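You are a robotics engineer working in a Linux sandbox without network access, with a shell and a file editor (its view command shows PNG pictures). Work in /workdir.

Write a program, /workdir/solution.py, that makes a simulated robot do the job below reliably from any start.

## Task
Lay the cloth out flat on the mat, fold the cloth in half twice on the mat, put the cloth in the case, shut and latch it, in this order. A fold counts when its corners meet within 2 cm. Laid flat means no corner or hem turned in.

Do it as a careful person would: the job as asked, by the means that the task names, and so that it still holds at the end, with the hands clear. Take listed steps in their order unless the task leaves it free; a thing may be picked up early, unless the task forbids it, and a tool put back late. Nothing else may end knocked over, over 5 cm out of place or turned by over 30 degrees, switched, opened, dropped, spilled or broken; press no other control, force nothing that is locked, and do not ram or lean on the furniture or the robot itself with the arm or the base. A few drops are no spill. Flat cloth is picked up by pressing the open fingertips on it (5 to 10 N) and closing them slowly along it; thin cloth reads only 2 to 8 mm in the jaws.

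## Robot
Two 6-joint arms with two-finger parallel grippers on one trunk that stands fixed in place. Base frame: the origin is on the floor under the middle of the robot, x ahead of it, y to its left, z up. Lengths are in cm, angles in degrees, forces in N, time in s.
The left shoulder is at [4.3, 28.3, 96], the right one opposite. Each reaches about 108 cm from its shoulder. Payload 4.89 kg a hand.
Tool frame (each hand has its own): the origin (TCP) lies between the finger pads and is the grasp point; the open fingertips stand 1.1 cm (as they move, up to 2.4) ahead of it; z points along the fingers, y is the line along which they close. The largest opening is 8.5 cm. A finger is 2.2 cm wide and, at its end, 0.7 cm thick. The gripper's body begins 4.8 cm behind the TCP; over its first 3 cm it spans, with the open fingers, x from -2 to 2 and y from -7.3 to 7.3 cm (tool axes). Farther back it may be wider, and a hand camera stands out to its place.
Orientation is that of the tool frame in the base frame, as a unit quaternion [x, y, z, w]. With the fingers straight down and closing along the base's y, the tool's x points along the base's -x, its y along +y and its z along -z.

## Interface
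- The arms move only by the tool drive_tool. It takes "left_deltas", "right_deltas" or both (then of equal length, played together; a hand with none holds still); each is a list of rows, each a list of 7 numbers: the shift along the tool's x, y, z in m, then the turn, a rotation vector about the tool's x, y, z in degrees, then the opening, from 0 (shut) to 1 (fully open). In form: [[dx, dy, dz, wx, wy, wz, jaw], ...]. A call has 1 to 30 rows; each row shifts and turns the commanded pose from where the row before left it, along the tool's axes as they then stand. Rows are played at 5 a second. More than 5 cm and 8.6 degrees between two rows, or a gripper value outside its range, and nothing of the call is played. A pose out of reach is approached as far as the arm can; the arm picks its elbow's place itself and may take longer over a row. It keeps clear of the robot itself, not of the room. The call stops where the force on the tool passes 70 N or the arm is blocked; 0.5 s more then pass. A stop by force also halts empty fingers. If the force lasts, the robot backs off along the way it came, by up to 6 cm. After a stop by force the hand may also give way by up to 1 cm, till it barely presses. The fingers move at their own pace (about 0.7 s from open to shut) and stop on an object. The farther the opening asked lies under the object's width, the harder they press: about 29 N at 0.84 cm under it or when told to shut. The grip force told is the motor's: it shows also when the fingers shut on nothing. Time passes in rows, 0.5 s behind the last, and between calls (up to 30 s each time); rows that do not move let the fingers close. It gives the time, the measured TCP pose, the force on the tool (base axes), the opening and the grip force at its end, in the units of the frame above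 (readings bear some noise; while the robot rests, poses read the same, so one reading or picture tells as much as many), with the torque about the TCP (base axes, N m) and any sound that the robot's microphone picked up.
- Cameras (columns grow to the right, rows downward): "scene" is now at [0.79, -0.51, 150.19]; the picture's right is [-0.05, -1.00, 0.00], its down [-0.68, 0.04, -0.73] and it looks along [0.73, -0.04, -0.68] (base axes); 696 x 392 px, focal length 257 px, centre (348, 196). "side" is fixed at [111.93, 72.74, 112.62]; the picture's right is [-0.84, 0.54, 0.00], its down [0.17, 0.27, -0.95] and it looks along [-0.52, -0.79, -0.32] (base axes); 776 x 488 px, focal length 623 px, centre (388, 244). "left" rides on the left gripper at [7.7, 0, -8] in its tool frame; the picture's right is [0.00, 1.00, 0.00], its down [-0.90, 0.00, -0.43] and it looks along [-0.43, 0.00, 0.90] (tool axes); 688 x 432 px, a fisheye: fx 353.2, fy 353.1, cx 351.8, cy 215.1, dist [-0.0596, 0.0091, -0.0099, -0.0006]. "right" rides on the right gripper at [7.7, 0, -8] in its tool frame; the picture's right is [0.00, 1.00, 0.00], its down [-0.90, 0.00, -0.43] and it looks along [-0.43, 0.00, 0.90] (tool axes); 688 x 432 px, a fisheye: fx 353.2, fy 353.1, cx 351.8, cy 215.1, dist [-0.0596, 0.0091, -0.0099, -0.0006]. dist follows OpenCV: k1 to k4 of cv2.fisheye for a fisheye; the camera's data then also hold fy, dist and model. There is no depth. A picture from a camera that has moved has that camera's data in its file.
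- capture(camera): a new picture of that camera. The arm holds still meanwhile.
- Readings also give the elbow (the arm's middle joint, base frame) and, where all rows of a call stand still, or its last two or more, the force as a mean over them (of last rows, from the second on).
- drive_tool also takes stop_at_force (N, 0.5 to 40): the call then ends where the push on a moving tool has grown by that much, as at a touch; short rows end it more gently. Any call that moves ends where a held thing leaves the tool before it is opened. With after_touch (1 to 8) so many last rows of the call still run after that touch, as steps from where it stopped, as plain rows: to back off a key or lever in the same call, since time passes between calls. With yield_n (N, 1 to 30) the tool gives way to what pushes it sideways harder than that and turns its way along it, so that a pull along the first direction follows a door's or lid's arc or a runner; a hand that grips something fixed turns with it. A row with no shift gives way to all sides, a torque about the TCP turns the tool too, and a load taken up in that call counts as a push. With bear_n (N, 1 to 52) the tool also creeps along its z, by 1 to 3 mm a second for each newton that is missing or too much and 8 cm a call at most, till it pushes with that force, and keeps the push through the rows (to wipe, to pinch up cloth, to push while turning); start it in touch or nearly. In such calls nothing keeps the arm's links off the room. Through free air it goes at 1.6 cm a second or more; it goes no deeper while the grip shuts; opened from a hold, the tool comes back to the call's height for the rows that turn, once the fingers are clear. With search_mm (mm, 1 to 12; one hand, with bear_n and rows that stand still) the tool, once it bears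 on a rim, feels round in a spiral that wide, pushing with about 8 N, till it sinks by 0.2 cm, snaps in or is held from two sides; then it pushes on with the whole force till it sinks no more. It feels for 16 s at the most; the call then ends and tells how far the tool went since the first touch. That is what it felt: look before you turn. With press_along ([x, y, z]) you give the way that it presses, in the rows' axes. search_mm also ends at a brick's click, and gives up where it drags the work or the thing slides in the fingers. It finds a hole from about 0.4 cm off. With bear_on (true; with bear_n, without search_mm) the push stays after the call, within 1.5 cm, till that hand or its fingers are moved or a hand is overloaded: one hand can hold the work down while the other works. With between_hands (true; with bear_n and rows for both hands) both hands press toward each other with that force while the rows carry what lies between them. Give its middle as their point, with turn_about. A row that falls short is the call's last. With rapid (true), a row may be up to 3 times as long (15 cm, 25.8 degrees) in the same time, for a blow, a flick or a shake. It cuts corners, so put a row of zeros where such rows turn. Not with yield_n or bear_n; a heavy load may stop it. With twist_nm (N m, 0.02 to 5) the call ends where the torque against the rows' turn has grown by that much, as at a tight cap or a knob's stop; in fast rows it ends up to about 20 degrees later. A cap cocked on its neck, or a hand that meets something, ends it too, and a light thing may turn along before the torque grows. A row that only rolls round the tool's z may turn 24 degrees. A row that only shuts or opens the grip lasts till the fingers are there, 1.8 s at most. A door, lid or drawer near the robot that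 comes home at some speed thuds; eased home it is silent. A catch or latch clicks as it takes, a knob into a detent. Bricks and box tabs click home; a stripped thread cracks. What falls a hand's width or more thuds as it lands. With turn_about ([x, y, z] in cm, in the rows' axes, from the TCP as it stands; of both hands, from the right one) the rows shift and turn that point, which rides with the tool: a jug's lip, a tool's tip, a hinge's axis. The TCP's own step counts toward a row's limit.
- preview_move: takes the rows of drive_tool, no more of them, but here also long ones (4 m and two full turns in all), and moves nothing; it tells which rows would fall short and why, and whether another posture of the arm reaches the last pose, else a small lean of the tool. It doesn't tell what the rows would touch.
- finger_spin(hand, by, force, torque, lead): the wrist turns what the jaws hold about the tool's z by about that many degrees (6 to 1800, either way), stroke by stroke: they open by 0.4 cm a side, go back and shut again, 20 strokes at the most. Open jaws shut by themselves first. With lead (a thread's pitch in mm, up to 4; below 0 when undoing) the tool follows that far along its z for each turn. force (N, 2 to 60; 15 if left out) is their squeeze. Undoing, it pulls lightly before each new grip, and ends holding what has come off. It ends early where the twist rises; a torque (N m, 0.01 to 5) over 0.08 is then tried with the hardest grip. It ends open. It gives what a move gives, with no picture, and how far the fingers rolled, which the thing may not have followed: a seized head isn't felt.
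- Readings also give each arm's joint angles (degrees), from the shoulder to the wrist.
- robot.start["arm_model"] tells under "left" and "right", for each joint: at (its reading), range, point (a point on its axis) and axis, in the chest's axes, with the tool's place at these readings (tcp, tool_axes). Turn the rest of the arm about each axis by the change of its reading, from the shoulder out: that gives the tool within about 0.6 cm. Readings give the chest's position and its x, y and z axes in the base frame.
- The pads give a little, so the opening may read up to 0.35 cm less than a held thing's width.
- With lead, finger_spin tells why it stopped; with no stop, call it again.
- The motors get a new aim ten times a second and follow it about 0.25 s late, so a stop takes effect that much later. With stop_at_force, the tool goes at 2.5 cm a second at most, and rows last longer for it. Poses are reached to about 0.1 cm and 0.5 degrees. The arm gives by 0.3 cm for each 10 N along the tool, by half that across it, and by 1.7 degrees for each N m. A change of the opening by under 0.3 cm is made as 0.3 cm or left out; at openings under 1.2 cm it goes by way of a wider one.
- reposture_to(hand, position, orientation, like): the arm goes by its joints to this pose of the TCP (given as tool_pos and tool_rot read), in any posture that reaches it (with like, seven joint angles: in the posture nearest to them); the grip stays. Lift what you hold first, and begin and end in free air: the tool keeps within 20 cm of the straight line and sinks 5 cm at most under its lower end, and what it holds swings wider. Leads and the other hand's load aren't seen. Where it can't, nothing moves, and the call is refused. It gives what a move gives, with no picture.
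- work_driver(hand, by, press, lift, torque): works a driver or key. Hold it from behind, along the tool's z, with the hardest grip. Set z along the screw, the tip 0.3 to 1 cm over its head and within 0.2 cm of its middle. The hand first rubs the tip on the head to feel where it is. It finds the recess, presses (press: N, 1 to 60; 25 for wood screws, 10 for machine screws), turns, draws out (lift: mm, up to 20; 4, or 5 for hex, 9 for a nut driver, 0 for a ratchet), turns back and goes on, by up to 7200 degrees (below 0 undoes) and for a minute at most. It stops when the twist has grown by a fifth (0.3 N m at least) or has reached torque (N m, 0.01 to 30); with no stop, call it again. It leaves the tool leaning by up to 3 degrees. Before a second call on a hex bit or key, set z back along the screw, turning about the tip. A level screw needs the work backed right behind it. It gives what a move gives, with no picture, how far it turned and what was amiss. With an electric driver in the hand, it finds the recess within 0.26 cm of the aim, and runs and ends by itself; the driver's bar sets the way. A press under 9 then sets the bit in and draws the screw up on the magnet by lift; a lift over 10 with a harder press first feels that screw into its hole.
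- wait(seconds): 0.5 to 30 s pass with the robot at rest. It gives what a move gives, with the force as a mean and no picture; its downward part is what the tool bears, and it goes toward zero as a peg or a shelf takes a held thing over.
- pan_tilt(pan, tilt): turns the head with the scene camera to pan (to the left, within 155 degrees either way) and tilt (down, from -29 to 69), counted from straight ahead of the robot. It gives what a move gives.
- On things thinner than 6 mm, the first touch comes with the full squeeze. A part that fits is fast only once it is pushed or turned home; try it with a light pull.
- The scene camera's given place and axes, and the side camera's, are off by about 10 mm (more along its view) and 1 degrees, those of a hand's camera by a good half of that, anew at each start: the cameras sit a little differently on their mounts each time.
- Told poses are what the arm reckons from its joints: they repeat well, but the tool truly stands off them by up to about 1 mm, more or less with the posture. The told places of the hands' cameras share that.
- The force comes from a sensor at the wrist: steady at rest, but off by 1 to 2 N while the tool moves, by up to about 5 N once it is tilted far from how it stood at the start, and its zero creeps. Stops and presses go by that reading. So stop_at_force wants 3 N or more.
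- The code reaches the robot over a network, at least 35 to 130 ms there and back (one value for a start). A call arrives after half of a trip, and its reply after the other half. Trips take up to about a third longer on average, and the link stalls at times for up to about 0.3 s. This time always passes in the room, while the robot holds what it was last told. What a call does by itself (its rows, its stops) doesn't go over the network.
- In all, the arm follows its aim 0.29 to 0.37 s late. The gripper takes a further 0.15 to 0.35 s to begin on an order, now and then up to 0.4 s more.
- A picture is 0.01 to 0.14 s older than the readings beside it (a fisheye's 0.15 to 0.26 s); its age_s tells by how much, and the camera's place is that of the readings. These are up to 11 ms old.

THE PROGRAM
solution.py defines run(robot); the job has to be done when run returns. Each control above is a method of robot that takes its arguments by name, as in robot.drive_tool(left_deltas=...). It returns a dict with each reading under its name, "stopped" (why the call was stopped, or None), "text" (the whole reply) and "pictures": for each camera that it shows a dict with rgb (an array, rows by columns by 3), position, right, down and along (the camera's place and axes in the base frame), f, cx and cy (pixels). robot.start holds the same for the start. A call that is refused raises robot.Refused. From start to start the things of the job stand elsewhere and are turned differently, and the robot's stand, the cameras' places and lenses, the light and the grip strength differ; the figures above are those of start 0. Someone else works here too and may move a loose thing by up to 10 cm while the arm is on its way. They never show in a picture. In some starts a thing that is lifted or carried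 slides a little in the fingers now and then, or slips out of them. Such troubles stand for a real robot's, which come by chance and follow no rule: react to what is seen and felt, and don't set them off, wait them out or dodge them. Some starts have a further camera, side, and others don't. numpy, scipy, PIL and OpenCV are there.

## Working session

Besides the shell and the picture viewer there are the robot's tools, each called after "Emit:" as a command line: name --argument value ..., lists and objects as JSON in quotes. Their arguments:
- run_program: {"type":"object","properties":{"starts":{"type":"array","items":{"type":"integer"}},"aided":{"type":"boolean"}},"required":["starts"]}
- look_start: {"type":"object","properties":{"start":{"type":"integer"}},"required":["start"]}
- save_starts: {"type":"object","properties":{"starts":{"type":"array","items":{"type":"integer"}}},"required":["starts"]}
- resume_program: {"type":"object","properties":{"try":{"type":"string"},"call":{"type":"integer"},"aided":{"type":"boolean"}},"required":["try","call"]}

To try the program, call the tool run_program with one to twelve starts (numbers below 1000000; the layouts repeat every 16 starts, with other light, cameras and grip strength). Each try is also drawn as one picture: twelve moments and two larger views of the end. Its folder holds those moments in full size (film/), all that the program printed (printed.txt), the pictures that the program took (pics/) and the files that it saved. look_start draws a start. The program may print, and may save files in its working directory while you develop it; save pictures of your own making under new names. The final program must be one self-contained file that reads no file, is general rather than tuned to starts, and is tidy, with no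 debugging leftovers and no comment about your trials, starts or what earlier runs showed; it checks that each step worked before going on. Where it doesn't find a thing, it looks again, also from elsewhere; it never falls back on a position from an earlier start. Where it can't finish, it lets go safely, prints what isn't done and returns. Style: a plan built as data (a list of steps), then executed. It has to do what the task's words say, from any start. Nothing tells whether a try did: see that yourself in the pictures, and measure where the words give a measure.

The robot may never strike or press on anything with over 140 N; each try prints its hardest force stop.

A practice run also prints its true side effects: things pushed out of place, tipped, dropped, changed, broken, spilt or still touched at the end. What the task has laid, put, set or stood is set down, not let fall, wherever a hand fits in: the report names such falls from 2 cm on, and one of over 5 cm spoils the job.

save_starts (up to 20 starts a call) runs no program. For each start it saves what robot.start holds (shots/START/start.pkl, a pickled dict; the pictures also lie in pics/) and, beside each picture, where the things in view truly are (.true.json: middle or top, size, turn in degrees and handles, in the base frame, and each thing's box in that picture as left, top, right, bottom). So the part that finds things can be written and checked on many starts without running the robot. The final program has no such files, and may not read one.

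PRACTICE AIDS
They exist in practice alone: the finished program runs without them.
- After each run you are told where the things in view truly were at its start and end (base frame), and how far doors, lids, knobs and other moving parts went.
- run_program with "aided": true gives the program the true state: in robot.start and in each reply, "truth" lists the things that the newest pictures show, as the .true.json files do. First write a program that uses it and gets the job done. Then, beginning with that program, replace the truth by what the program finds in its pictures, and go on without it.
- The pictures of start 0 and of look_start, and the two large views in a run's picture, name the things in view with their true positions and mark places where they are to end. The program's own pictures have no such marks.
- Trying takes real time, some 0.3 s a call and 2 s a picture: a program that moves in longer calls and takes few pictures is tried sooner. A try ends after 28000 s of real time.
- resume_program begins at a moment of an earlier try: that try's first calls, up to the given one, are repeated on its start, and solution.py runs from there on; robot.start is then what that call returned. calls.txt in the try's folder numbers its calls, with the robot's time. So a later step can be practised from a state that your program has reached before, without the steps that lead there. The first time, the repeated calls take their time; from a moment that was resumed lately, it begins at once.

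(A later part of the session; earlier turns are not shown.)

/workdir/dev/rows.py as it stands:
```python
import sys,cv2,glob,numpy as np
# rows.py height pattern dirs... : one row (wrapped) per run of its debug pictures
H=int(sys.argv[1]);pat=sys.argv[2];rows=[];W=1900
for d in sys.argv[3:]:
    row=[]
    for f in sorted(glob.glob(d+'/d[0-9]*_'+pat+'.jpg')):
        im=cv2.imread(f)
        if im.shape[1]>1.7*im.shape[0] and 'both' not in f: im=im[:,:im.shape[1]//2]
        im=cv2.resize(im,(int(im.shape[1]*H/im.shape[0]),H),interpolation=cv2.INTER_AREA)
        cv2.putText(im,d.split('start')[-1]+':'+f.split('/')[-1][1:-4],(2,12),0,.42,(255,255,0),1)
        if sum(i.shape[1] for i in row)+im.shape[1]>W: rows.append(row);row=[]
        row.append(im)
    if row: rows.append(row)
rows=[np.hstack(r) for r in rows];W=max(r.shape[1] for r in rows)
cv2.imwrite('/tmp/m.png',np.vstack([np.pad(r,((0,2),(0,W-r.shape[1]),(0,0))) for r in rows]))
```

```bash
cd /workdir; cut -c1-220 runs/061_start9/log.txt | grep -v "  view\|saved"; python3 dev/rows.py 290 '*' runs/061_start9
```

```text
[517 905s]   drive  l [ 70.6  16.8  83.7   5.6   4.1 -44.8] w5.00 F[-1.5 -0.1 -0.3] | r [ 71.6 -13.8 110.2  -0.   -0.2   0. ] w8.53 F[-0.5  0.6 -0.3]  
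[518 909s]   drive  l [ 70.6  16.8  83.7   5.6   3.9 -44.8] w5.00 F[-1.4  0.2 -0.3] | r [78.6  6.6 80.1 95.  -2.  -0.3] w8.53 F[-0.5  0.5  0.2]  
[519 911s]   drive  l [ 70.6  16.8  83.7   5.6   3.9 -44.8] w5.00 F[-0.9  0.1  0. ] | r [78.7  6.4 74.7 94.9 -1.6  0.1] w3.92 F[-0.4  0.8  0. ]  
[520 913s]   drive {'bear_n': 20, 'bear_on': True} l [ 70.6  16.8  83.7   5.6   3.9 -44.8] w5.00 F[-0.9  0.1 -0. ] | r [78.7  6.5 74.  94.9 -1.6  0.1] w4.00 F[-1.9 -0.8 15.1]  
[520 913s]   landed [(np.float64(0.01), [-0.27, 0.2, 0.03])]
[521 916s]   drive {'bear_n': 20, 'bear_on': True} l [ 70.6  16.8  83.7   5.6   3.9 -44.8] w5.00 F[-1.   0.  -0.3] | r [77.3  6.3 74.2 95.1 -3.  -0.1] w0.20 F[11.1  1.6 18.6]  
[522 918s]   drive  l [ 70.6  16.8  83.7   5.6   3.9 -44.8] w5.00 F[-1.   0.  -0.3] | r [76.6  6.3 74.5 95.1 -4.1 -0.1] w0.16 F[0.1 0.9 0.3]  
[522 918s] GRIP [('right', 2, 3.9, array([76.7,  6.3]), 0.16, True)]
[523 920s]   drive  l [ 72.8  11.8  76.5   4.8   3.9 -44.8] w5.00 F[-0.1  0.3 -0.4] | r [75.9  6.2 78.6 95.1 -2.3 24.7] w0.16 F[ 2.6 -1.6 -0.8]  
[525 920s] TRUE cloth lifted [[68.6, -15.7, 74.3], [67.4, -15.2, 74.7], [65.5, 11.3, 75.5], [65.7, 11.1, 75.2]] top 80.9 d01,12,23,30,02,13=[ 1.4 26.6  0.4 27.  27.2 26.4] open 0.44
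[525 920s] lifted [5.0, 0.16]
[526 922s]   drive  l [ 73.    7.8  76.3   4.8   3.9 -44.8] w5.00 F[-0.3  0.3 -0.4] | r [75.9  6.2 78.6 95.1 -2.3 24.8] w0.16 F[ 2.7 -2.1 -1. ]  
[528 922s] TRUE cloth in [[68.6, -15.7, 74.3], [67.4, -15.2, 74.7], [65.6, 11.4, 75.4], [65.8, 11.2, 75.1]] top 81.2 d01,12,23,30,02,13=[ 1.4 26.7  0.4 27.1 27.3 26.5] open 0.44
[528 922s] in [5.0, 0.16]
[529 924s]   drive  l [ 70.5   7.5  76.3   4.8   3.9 -44.8] w5.00 F[-0.5  0.2 -0.2] | r [76.5  6.3 76.1 95.1 -2.3 24.8] w0.16 F[ 2.8 -1.6  0.1]  
[531 924s] TRUE cloth slid [[68.6, -15.7, 74.3], [67.5, -15.2, 74.7], [64.4, 10.6, 75.6], [65.0, 10.7, 75.2]] top 79.9 d01,12,23,30,02,13=[ 1.3 26.   0.7 26.7 26.7 26. ] open 0.46
[531 924s] slid [5.0, 0.16]
[532 926s]   drive  l [ 70.5   9.5  74.9   5.1   4.2 -45.1] w0.24 F[ 0.5 -2.4  1.4] | r [76.5  6.3 76.1 95.1 -2.3 24.8] w0.16 F[ 1.4 -0.4 -0.3]  
[534 926s] TRUE cloth shut [[68.6, -15.7, 74.3], [67.5, -15.2, 74.6], [64.1, 10.7, 75.5], [65.0, 10.9, 75.0]] top 79.6 d01,12,23,30,02,13=[ 1.2 26.1  1.  26.9 26.8 26.2] open 0.46
[534 926s] shut [0.24, 0.16]
[535 927s]   drive  l [ 70.4   9.5  74.9   5.2   4.3 -45.1] w0.24 F[ 0.  -1.8  1.2] | r [76.5  6.3 76.1 94.8 -1.9 24.8] w2.48 F[ 2.2 -1.7 -0.1]  
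[536 933s]   drive  l [ 70.4   9.5  74.9   5.1   4.1 -45.1] w0.24 F[ 0.2 -0.9  0.6] | r [ 52.1 -36.1 109.2   0.2   0.3   0.2] w2.48 F[ 0.   0.4 -0.5]  
[538 933s] TRUE cloth free [[68.6, -15.7, 74.3], [67.5, -15.1, 74.6], [64.1, 10.7, 75.5], [64.9, 11.0, 75.0]] top 78.6 d01,12,23,30,02,13=[ 1.3 26.   1.  27.  26.8 26.2] open 0.49
[538 933s] free [0.24, 2.48]
[539 939s]   drive  l [ 72.2 -12.5  75.6   4.9  21.6  37.3] w0.24 F[1.3 1.  2.7] | r [ 52.2 -36.1 109.2   0.3   0.2   0.1] w2.48 F[-0.4  0.4  0. ]  
[541 939s] TRUE cloth over [[68.6, -15.7, 74.3], [67.8, -15.3, 74.3], [67.1, -15.4, 74.3], [67.4, -14.1, 74.5]] top 79.6 d01,12,23,30,02,13=[0.9 0.7 1.3 2.  1.5 1.3] open 0.26
[541 939s] over [0.24, 2.48]
[542 941s]   drive  l [ 72.2 -12.5  75.6   4.9  21.6  37.3] w1.64 F[1.3 0.2 2. ] | r [ 52.2 -36.1 109.2   0.3   0.2   0.1] w2.48 F[-0.4  0.4 -0.1]  
[543 943s]   drive  l [ 72.7 -17.4  80.6   4.8  29.   30.6] w1.64 F[ 1.3 -0.1  1. ] | r [ 52.2 -36.1 109.2   0.3   0.2   0.1] w2.48 F[-0.6  0.5  0. ]  
[545 943s] TRUE cloth laid [[68.6, -15.7, 74.3], [67.8, -15.3, 74.3], [67.1, -15.5, 74.3], [66.8, -14.4, 74.3]] top 76.3 d01,12,23,30,02,13=[0.9 0.7 1.1 2.2 1.5 1.3] open 0.27
[545 943s] laid [1.64, 2.48]
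[546 945s]   drive  l [ 72.7 -17.4  87.5   5.2  31.6  28.3] w8.53 F[-0.3  0.1  2.8] | r [ 52.1 -36.1 109.2   0.3   0.2   0.1] w8.53 F[-0.1  0.9 -0.6] stopped in row 5 (left hand): the arm was blocked (arm near the other 
```

View /tmp/m.png

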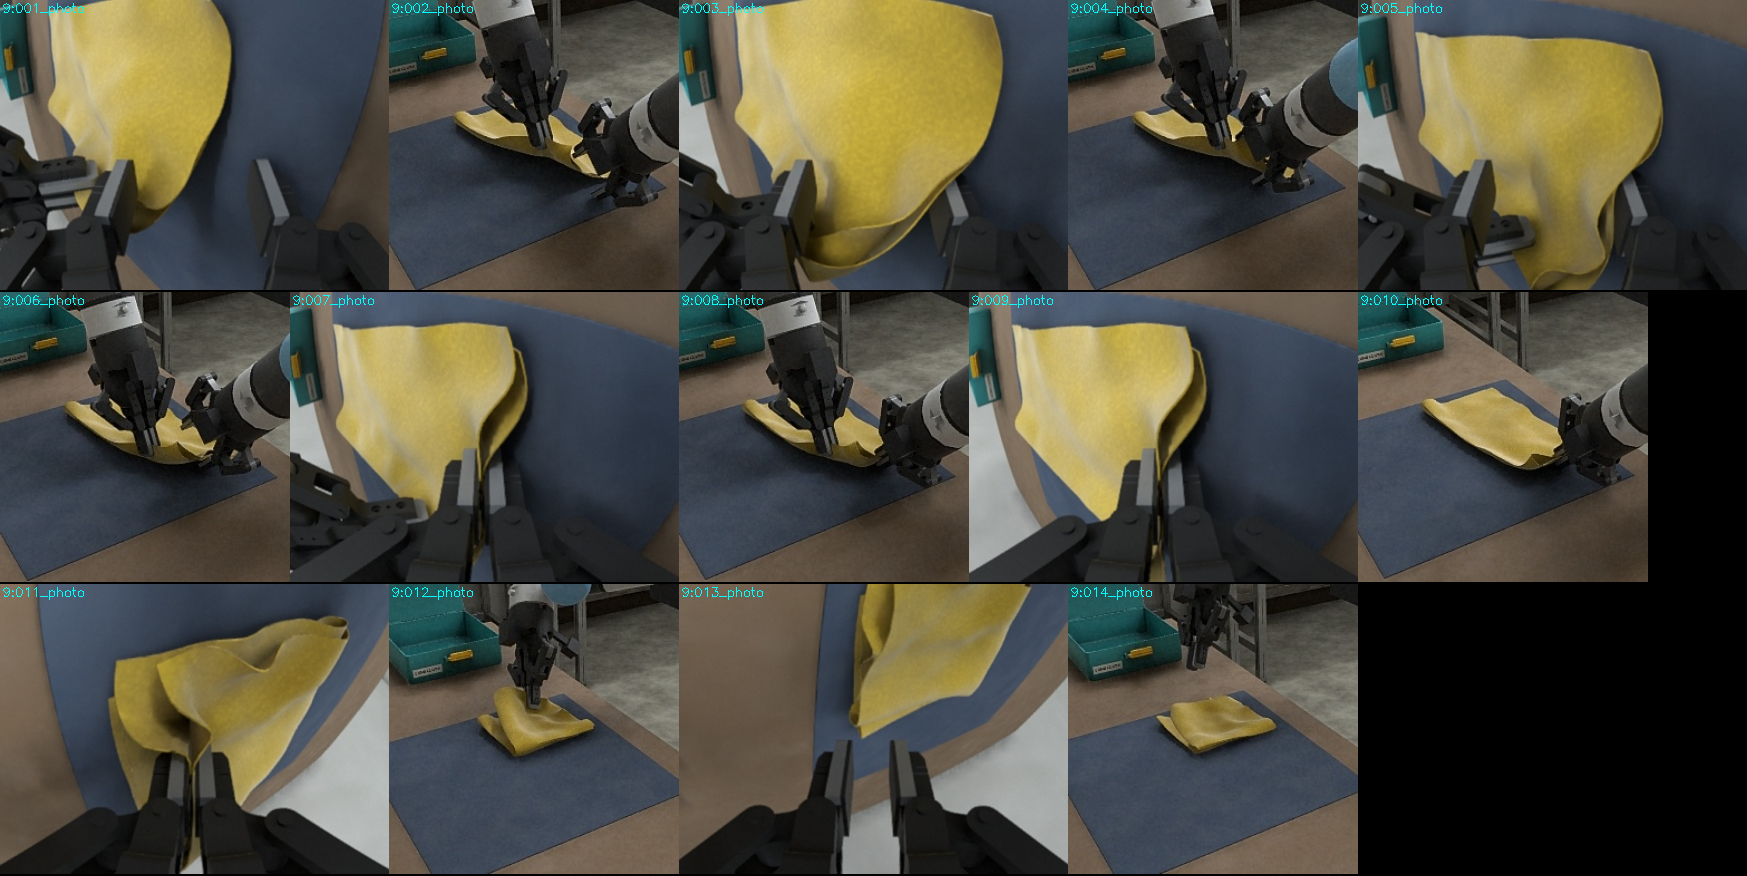

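```bash
cd /workdir/dev; ls -la; wc -l p*.py; cat build.py; cat dbg.py
```

```text
total 252
drwxr-xr-x 3 agent agent  4096 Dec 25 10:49 .
drwxr-xr-x 7 agent agent  4096 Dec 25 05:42 ..
-rw-r--r-- 1 agent agent  2588 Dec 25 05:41 base.py
-rw-r--r-- 1 agent agent   514 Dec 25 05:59 build.py
-rw-r--r-- 1 agent agent  4367 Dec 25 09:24 dbg.py
-rw-r--r-- 1 agent agent   462 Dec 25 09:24 e30.py
-rw-r--r-- 1 agent agent   126 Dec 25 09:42 e31.py
-rw-r--r-- 1 agent agent  2348 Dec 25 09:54 e32.py
-rw-r--r-- 1 agent agent  3211 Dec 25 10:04 e33.py
-rw-r--r-- 1 agent agent  1299 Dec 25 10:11 e34.py
-rw-r--r-- 1 agent agent   362 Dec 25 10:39 e35.py
-rw-r--r-- 1 agent agent  1707 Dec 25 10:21 e36.py
-rw-r--r-- 1 agent agent  2050 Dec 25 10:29 e37.py
-rw-r--r-- 1 agent agent  1868 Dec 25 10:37 e38.py
-rw-r--r-- 1 agent agent  2031 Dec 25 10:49 e39.py
-rw-r--r-- 1 agent agent 72462 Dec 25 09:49 lib.py
-rw-r--r-- 1 agent agent   643 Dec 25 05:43 mont.py
-rw-r--r-- 1 agent agent   814 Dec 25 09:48 off.py
drwxr-xr-x 2 agent agent  4096 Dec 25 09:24 old
-rw-r--r-- 1 agent agent  6592 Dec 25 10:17 p1_geometry.py
-rw-r--r-- 1 agent agent  4448 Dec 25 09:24 p2_motion.py
-rw-r--r-- 1 agent agent 13703 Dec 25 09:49 p3_vision.py
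-rw-r--r-- 1 agent agent  4930 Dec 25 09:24 p4_survey.py
-rw-r--r-- 1 agent agent  7915 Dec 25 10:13 p5_shape.py
-rw-r--r-- 1 agent agent 11090 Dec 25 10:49 p6_grips.py
-rw-r--r-- 1 agent agent  5671 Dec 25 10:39 p7_spread.py
-rw-r--r-- 1 agent agent  6236 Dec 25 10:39 p8_fold.py
-rw-r--r-- 1 agent agent  9901 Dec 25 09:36 p9_case.py
-rw-r--r-- 1 agent agent   847 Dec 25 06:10 rows.py
-rw-r--r-- 1 agent agent  9357 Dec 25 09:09 x_common.py
  174 p1_geometry.py
   90 p2_motion.py
  323 p3_vision.py
  117 p4_survey.py
  158 p5_shape.py
  216 p6_grips.py
  126 p7_spread.py
  115 p8_fold.py
  228 p9_case.py
 1547 total
import sys,glob,os
os.chdir('/workdir/dev')
final=sys.argv[1]=='final'
parts=sorted(glob.glob('p[0-9]_*.py'))
src=[open(p).read() for p in parts]
if final:
    out=''.join(l for l in ''.join(src).splitlines(True) if '#DBG' not in l).rstrip()+'\n'
    assert 'DBG' not in out
else:
    out=src[0]+open('dbg.py').read()+''.join(src[1:])+'\n'+(open(sys.argv[1]).read() if sys.argv[1]!='lib' else '')
compile(out,'s','exec')
open('/workdir/dev/lib.py' if sys.argv[1]=='lib' else '/workdir/solution.py','w').write(out)
import os, pickle, time
np.set_printoptions(precision=2, suppress=True, linewidth=200)
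class _Debug:
    def __init__(s): s.f=None; s.n=0; s.views=[]; s.t=0; s.truth={}; s.t0=time.time(); s.calls=0
    def log(s,*a):
        if s.f is None: s.f=open('log.txt','w')
        print('[%d %.0fs]'%(s.calls,s.t),*a,file=s.f,flush=True)
    def drive(s,h,opt):
        r=h.reading; s.t=r['time_s']
        extra=[l for l in r['text'].split('\n') if any(w in l for w in ('sound','heard','click','thud','short'))]
        s.log('  drive',opt or '',' | '.join('%s %s w%.2f F%s'%(k[0],np.round(h.pose(k),1),h.width(k),np.round(h.force(k),1)) for k in HANDS),(r['stopped'] or '')[:90],extra or '')
    def view(s,v):
        s.log('  view',v.camera,len(s.views)); s.views.append(v)
        if len(s.views)>12: s.views[-13]=None
        pickle.dump((v.camera,v.picture,v.tool_axes,v.position,v.axes,dict(s.truth)),open('view%03d.pkl'%(len(s.views)-1),'wb')) if s.keep else None
    keep=False
    def wrap(s,robot):
        class W:
            def __getattr__(w,k):
                a=getattr(robot,k)
                if k in('start','Refused'): return a
                def f(**kw):
                    r=a(**kw); s.calls+=1
                    for t in r.get('truth') or []: s.truth.setdefault(t['name'],{}).update(t)
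                    return r
                return f
        for t in robot.start.get('truth') or []: s.truth.setdefault(t['name'],{}).update(t)
        return W()
    def cloth(s,tag=''):
        t=s.truth.get('cloth')
        if t: s.log('TRUE cloth',tag,t['own_corners'],'top',t['top_z'],s.gaps())
    def gaps(s):
        t=s.truth.get('cloth')
        if not t: return ''
        K=np.array(t['own_corners']); return 'd01,12,23,30,02,13=%s open %.2f'%(np.round([distance(K[a],K[b]) for a,b in((0,1),(1,2),(2,3),(3,0),(0,2),(1,3))],1),t['lies_open'])
    def save(s,name,img):
        s.n+=1; cv2.imwrite('d%03d_%s.jpg'%(s.n,name),img); s.log('  saved d%03d_%s'%(s.n,name))
    def top(s,name,grid,z,views,marks=(),lines=()):
        ims=[]
        for v in views:
            im=v.from_above(grid,z,np.ascontiguousarray(v.picture['rgb'][:,:,::-1]))
            px=lambda p:tuple(int(round(x)) for x in ((np.asarray(p[:2])-grid.origin)/grid.cell)[::-1])
            for l in lines: cv2.polylines(im,[np.array([px(p) for p in l])],True,(255,255,255),1)
            t=s.truth.get('cloth')
            if t:
                for p in t['own_corners']: cv2.circle(im,px(p),4,(0,255,0),1)
            for p in marks: cv2.drawMarker(im,px(p),(0,0,255),cv2.MARKER_CROSS,9,1)
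            ims.append(im[::-1,::-1])
        s.save(name,np.hstack(ims))
    stop_at=99; most=99
    def stop(s,i): return i>=s.stop_at
    def give_up(s,n): return n>=s.most
    def photo(s,job,cam=None):
        if cam: im=job.robot.capture(camera=cam)['pictures'][cam]['rgb'][60:,100:600,::-1]
        else:
            try:
                p=job.robot.capture(camera='side')['pictures']['side']; v=View('side',p); c=np.array(s.truth['cloth']['centre']) if 'cloth' in s.truth else np.append(job.mat.centre,80)
                x,y=np.clip(v.pixels(c).astype(int),(130,130),(640,355)); im=p['rgb'][y-130:y+130,x-130:x+130,::-1]
            except Exception: im=job.robot.capture(camera='scene')['pictures']['scene']['rgb'][20:320,190:500,::-1]
        s.save('photo',np.ascontiguousarray(im))
    def state(s,job,name):
        d={k:v for k,v in job.__dict__.items() if k not in('robot','hands','eyes','shape')}
        for k in('mat','case','home'):
            if d.get(k) is not None: d[k]=dict(d[k].__dict__)
        pickle.dump(dict(d=d,cast=job.eyes.cast,error=job.eyes.error,model=job.robot.start['arm_model'],opening=job.hands.opening,empty=job.hands.empty,calls=s.calls),open('state_%s_%d.pkl'%(name,s.calls),'wb'))
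    def load(s,robot,path):
        st=pickle.load(open(path,'rb')); robot.start['arm_model']=st['model']; s.calls=st['calls']
        if 'left_tool_pos' not in robot.start: robot.start.update(robot.wait(seconds=.5))
        job=Job(robot); job.__dict__.update(st['d'])
        for k,c in(('mat',Mat),('case',Case),('home',Case)):
            if st['d'].get(k) is not None: setattr(job,k,c(**st['d'][k]))
        job.eyes.cast,job.eyes.error=st['cast'],st['error']; job.hands.opening=st['opening']; job.hands.empty=st['empty']
        return job
DBG=_Debug()
```

```bash
cd /workdir/dev; cat p1_geometry.py p2_motion.py
```

```text
"""Spread a cloth on the mat, fold it twice, put it in the case, shut and latch the case.

Lengths are in cm and angles in degrees, in the robot's base frame.  A hand's pose is the
vector (x, y, z, yaw, lean_x, lean_y): the place of the shut fingertips, the way from the
hand camera to the fingers (they close across it), and how far the fingers lean from straight down.
"""
from dataclasses import dataclass, replace

import cv2
import numpy as np
from scipy.optimize import least_squares
from scipy.spatial.transform import Rotation

HANDS = ("left", "right")
SIDE = {"left": 1, "right": -1}
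OTHER = {"left": "right", "right": "left"}
FULL_OPENING = 8.5
FINGER = 0.7                   # a fingertip's thickness
TIP = 2.5                      # shut fingertips ahead of the TCP
ROW_TIME = 0.2
TABLE_GUESS = 74.0             # only for the first look; the height is then felt


class Trouble(Exception):
    """A step did not come out as it should, and has to be tried again."""


class Rumpled(Trouble):
    """The cloth has lost its shape, and has to be laid out anew."""


# ---------------------------------------------------------------- geometry

def unit(vector):
    vector = np.asarray(vector, float)
    return vector / max(np.linalg.norm(vector), 1e-9)


def heading(angle):
    return np.array([np.cos(np.radians(angle)), np.sin(np.radians(angle))])


def bearing(vector):
    return float(np.degrees(np.arctan2(vector[1], vector[0])))


def wrap(angle, period=360.0):
    return (angle + period / 2) % period - period / 2


def across(vector):
    """The vector turned a quarter turn to the left."""
    return np.array([-vector[1], vector[0]])


def distance(a, b):
    return float(np.linalg.norm(np.asarray(a) - np.asarray(b)))


def pose(xy, z, yaw=0.0, lean=(0.0, 0.0)):
    return np.array([xy[0], xy[1], z, yaw, lean[0], lean[1]], float)


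def shifted(hand_pose, x=0.0, y=0.0, z=0.0):
    return hand_pose + np.array([x, y, z, 0, 0, 0])


def at_height(hand_pose, z):
    return shifted(hand_pose, z=z - hand_pose[2])


def tip_retreat(opening):
    """How far the open fingertips stand behind the shut ones."""
    return 1.4 * (opening / FULL_OPENING) ** 2.3


def lean_matrix(lean):
    return Rotation.from_rotvec([lean[1], -lean[0], 0], degrees=True).as_matrix()


def tool_frame(hand_pose):
    """TCP and tool axes of a pose."""
    c, s = heading(hand_pose[3])
    axes = lean_matrix(hand_pose[4:]) @ np.array([[-c, -s, 0], [-s, c, 0], [0, 0, -1]])
    return hand_pose[:3] - TIP * axes[:, 2], axes


def pose_of(tcp, axes):
    along = axes[:, 2]
    lean = unit(along[:2]) * np.degrees(np.arccos(np.clip(-along[2], -1, 1)))
    upright = lean_matrix(lean).T @ axes
    tip = tcp + TIP * along
    return pose(tip, tip[2], bearing(-upright[:, 0]), lean)


def segment_distances(points, a, b):
    share = np.clip((points - a) @ (b - a) / max((b - a) @ (b - a), 1e-9), 0, 1)
    return np.linalg.norm(points - a - share[:, None] * (b - a), axis=1)


def outside_hull(points, corners):
    """How far each point lies outside the corners' convex hull (negative inside)."""
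    hull = corners[cv2.convexHull(corners.astype(np.float32), returnPoints=False)[:, 0]]
    edges = np.roll(hull, -1, axis=0) - hull
    normals = np.column_stack([edges[:, 1], -edges[:, 0]])
    normals /= np.maximum(np.linalg.norm(normals, axis=1, keepdims=True), 1e-9)
    return (points @ normals.T - (hull * normals).sum(axis=1)).max(axis=1)


class Arm:
    """Reach and bulk of one arm, worked out from the robot's own model."""

    def __init__(self, hand, start):
        model = start["arm_model"][hand]
        point, axis = np.array(model["point"]), np.array(model["axis"])
        self.side = SIDE[hand]
        self.base = point[0] + start["chest position"]
        self.upper = np.linalg.norm(np.cross(point[3] - point[1], axis[1]))
        self.fore = np.linalg.norm(np.cross(point[4] - point[3], axis[1]))
        self.offset = abs((point[5] - point[0]) @ axis[1])
        self.wrist = abs((point[6] - point[5]) @ axis[5])
        self.tool = abs((model["tcp"] - point[5]) @ axis[6])

    def joints(self, hand_pose):
        """The arm's heading, and the crossing points of its last three axes."""
        tcp, axes = tool_frame(hand_pose)
        last = tcp - self.tool * axes[:, 2]
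        out = (last - self.base)[:2]
        turn = bearing(out) + self.side * np.degrees(np.arcsin(self.offset / np.linalg.norm(out)))
        lateral = np.append(across(heading(turn)), 0)
        middle = last - self.wrist * unit(np.cross(axes[:, 2], lateral))
        return turn, middle + self.side * self.offset * lateral, middle, last

    def slack(self, hand_pose):
        """How much farther the arm could stretch."""
        return self.upper + self.fore - distance(self.joints(hand_pose)[1], self.base)

    def can_roll(self, hand_pose):
        return abs(hand_pose[3] - self.joints(hand_pose)[0]) < 160 and abs(hand_pose[3]) < 176

    def can_follow(self, route):
        return all(self.slack(step) > 2.0 and self.can_roll(step) for step in route)

    def within_reach(self, hand_pose, way=None):
        """The pose, leant just enough to be reached: outward, or along the given way."""
        outward = unit(hand_pose[:2] - self.base[:2])
        way = outward if way is None else way * np.sign(way @ outward or 1)
        leant = hand_pose.copy()
        for _ in range(55):
            if self.slack(leant) > 2.0:
                break
            leant[4:] += way
        return leant

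    def clearance(self, hand_pose, points):
        """Least gap between the points and the arm, from the elbow to the gripper's body."""
        turn, first, middle, last = self.joints(hand_pose)
        tcp, axes = tool_frame(hand_pose)
        span = min(distance(first, self.base), self.upper + self.fore - 0.01)
        line = unit(first - self.base)
        part = (span ** 2 + self.upper ** 2 - self.fore ** 2) / (2 * span)
        upward = unit(np.array([0, 0, 1]) - line[2] * line)
        elbow = self.base + part * line + np.sqrt(self.upper ** 2 - part ** 2) * upward
        capsules = [
            (elbow, first, 4.5),
            (first + 2.5 * unit(first - middle), middle, 4.3),
            (middle + 2.5 * unit(middle - last), last, 4.3),
            (last - 2.5 * axes[:, 2], tcp - 12 * axes[:, 2], 4.3),
            (tcp + axes @ (0, -4, -7.5), tcp + axes @ (0, 4, -7.5), 2.8),
            (tcp + axes @ (4, 0, -12), tcp + axes @ (8.5, 0, -9.5), 2.8),
        ]
        return min(segment_distances(points, a, b).min() - radius for a, b, radius in capsules)


# ---------------------------------------------------------------- motion

class Hands:
    """Both hands: their latest readings and their moves."""

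    def __init__(self, robot):
        self.robot = robot
        self.reading = robot.start
        self.arm = {hand: Arm(hand, robot.start) for hand in HANDS}
        self.opening = {hand: min(self.width(hand), FULL_OPENING) for hand in HANDS}
        self.empty = dict.fromkeys(HANDS, 0.0)     # what the jaws read when shut on nothing

    def frame(self, hand):
        return (np.array(self.reading[hand + "_tool_pos"], float),
                Rotation.from_quat(self.reading[hand + "_tool_rot"]).as_matrix())

    def pose(self, hand):
        return pose_of(*self.frame(hand))

    def width(self, hand):
        return self.reading[hand + "_width"]

    def force(self, hand):
        return np.array(self.reading.get(hand + "_mean force", self.reading[hand + "_ft_force"]))

    def holds(self, hand):
        return self.opening[hand] == 0 and self.width(hand) > self.empty[hand] + 0.055

    def heard(self, sound):
        return any(line.startswith("heard") and sound in line for line in self.reading["text"].splitlines())

    def wait(self, seconds=0.5):
        self.reading = self.robot.wait(seconds=seconds)

    def play(self, tracks, openings=None, **options):
        """Drive the hands through equally long lists of poses; tell why that stopped, if it did."""
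        rows = {}
        for hand, track in tracks.items():
            widths = np.broadcast_to((openings or self.opening).get(hand, self.opening[hand]), len(track))
            tcp, axes = self.frame(hand)
            rows[hand] = []
            for step, width in zip(track, widths):
                new_tcp, new_axes = tool_frame(step)
                turn = Rotation.from_matrix(axes.T @ new_axes).as_rotvec(degrees=True)
                row = [*(axes.T @ (new_tcp - tcp) / 100), *turn, width / FULL_OPENING]
                rows[hand].append([float(value) for value in row])
                tcp, axes = new_tcp, new_axes
            self.opening[hand] = float(widths[-1])
        for first in range(0, len(track), 30):
            deltas = {hand + "_deltas": part[first:first + 30] for hand, part in rows.items()}
            self.reading = self.robot.drive_tool(**deltas, **options)
            DBG.drive(self, options)  #DBG
            if self.reading["stopped"]:
                return self.reading["stopped"]
        return None

    def trace(self, routes, speed=18.0, openings=None, **options):
        """Move smoothly from where the hands are through their routes (as many poses each)."""
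        knots = {hand: np.array([self.pose(hand), *route]) for hand, route in routes.items()}
        legs = 1e-3
        for route in knots.values():
            steps = np.diff(route, axis=0)
            turn = np.abs(steps[:, 3]) + np.linalg.norm(steps[:, 4:], axis=1)
            legs = np.maximum(legs, np.maximum(np.linalg.norm(steps[:, :3], axis=1) / speed, turn / 36))
        times = np.concatenate([[0], np.cumsum(legs)])
        count = int(np.ceil(times[-1] / ROW_TIME))
        pace = np.array([0.35, 0.7] + [1] * (count - 2) + [0.7, 0.35] if count > 2 else [1] * count)
        moments = np.cumsum(pace) / pace.sum() * times[-1]
        tracks = {hand: np.column_stack([np.interp(moments, times, column) for column in route.T])
                  for hand, route in knots.items()}
        return self.play(tracks, openings, **options)

    def go(self, routes, speed=18.0, openings=None):
        """Move through free air, leaning where the reach needs it, and make sure of arriving."""
        routes = {hand: [self.arm[hand].within_reach(step) for step in np.atleast_2d(route)]
                  for hand, route in routes.items()}
        stopped = self.trace(routes, speed, openings)
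        for hand, route in routes.items():
            if stopped or distance(self.pose(hand)[:3], route[-1][:3]) > 1.5:
                raise Trouble(f"the {hand} hand did not get through ({stopped or 'fell short'})")

    def set_opening(self, openings):
        self.play({hand: [self.pose(hand)] for hand in openings}, openings)

    def touch(self, targets, force=4.0):
        """Creep toward the targets until something is felt; tell whether it was."""
        routes = {hand: [target] for hand, target in targets.items()}
        return self.trace(routes, speed=2.5, stop_at_force=force) is not None
```

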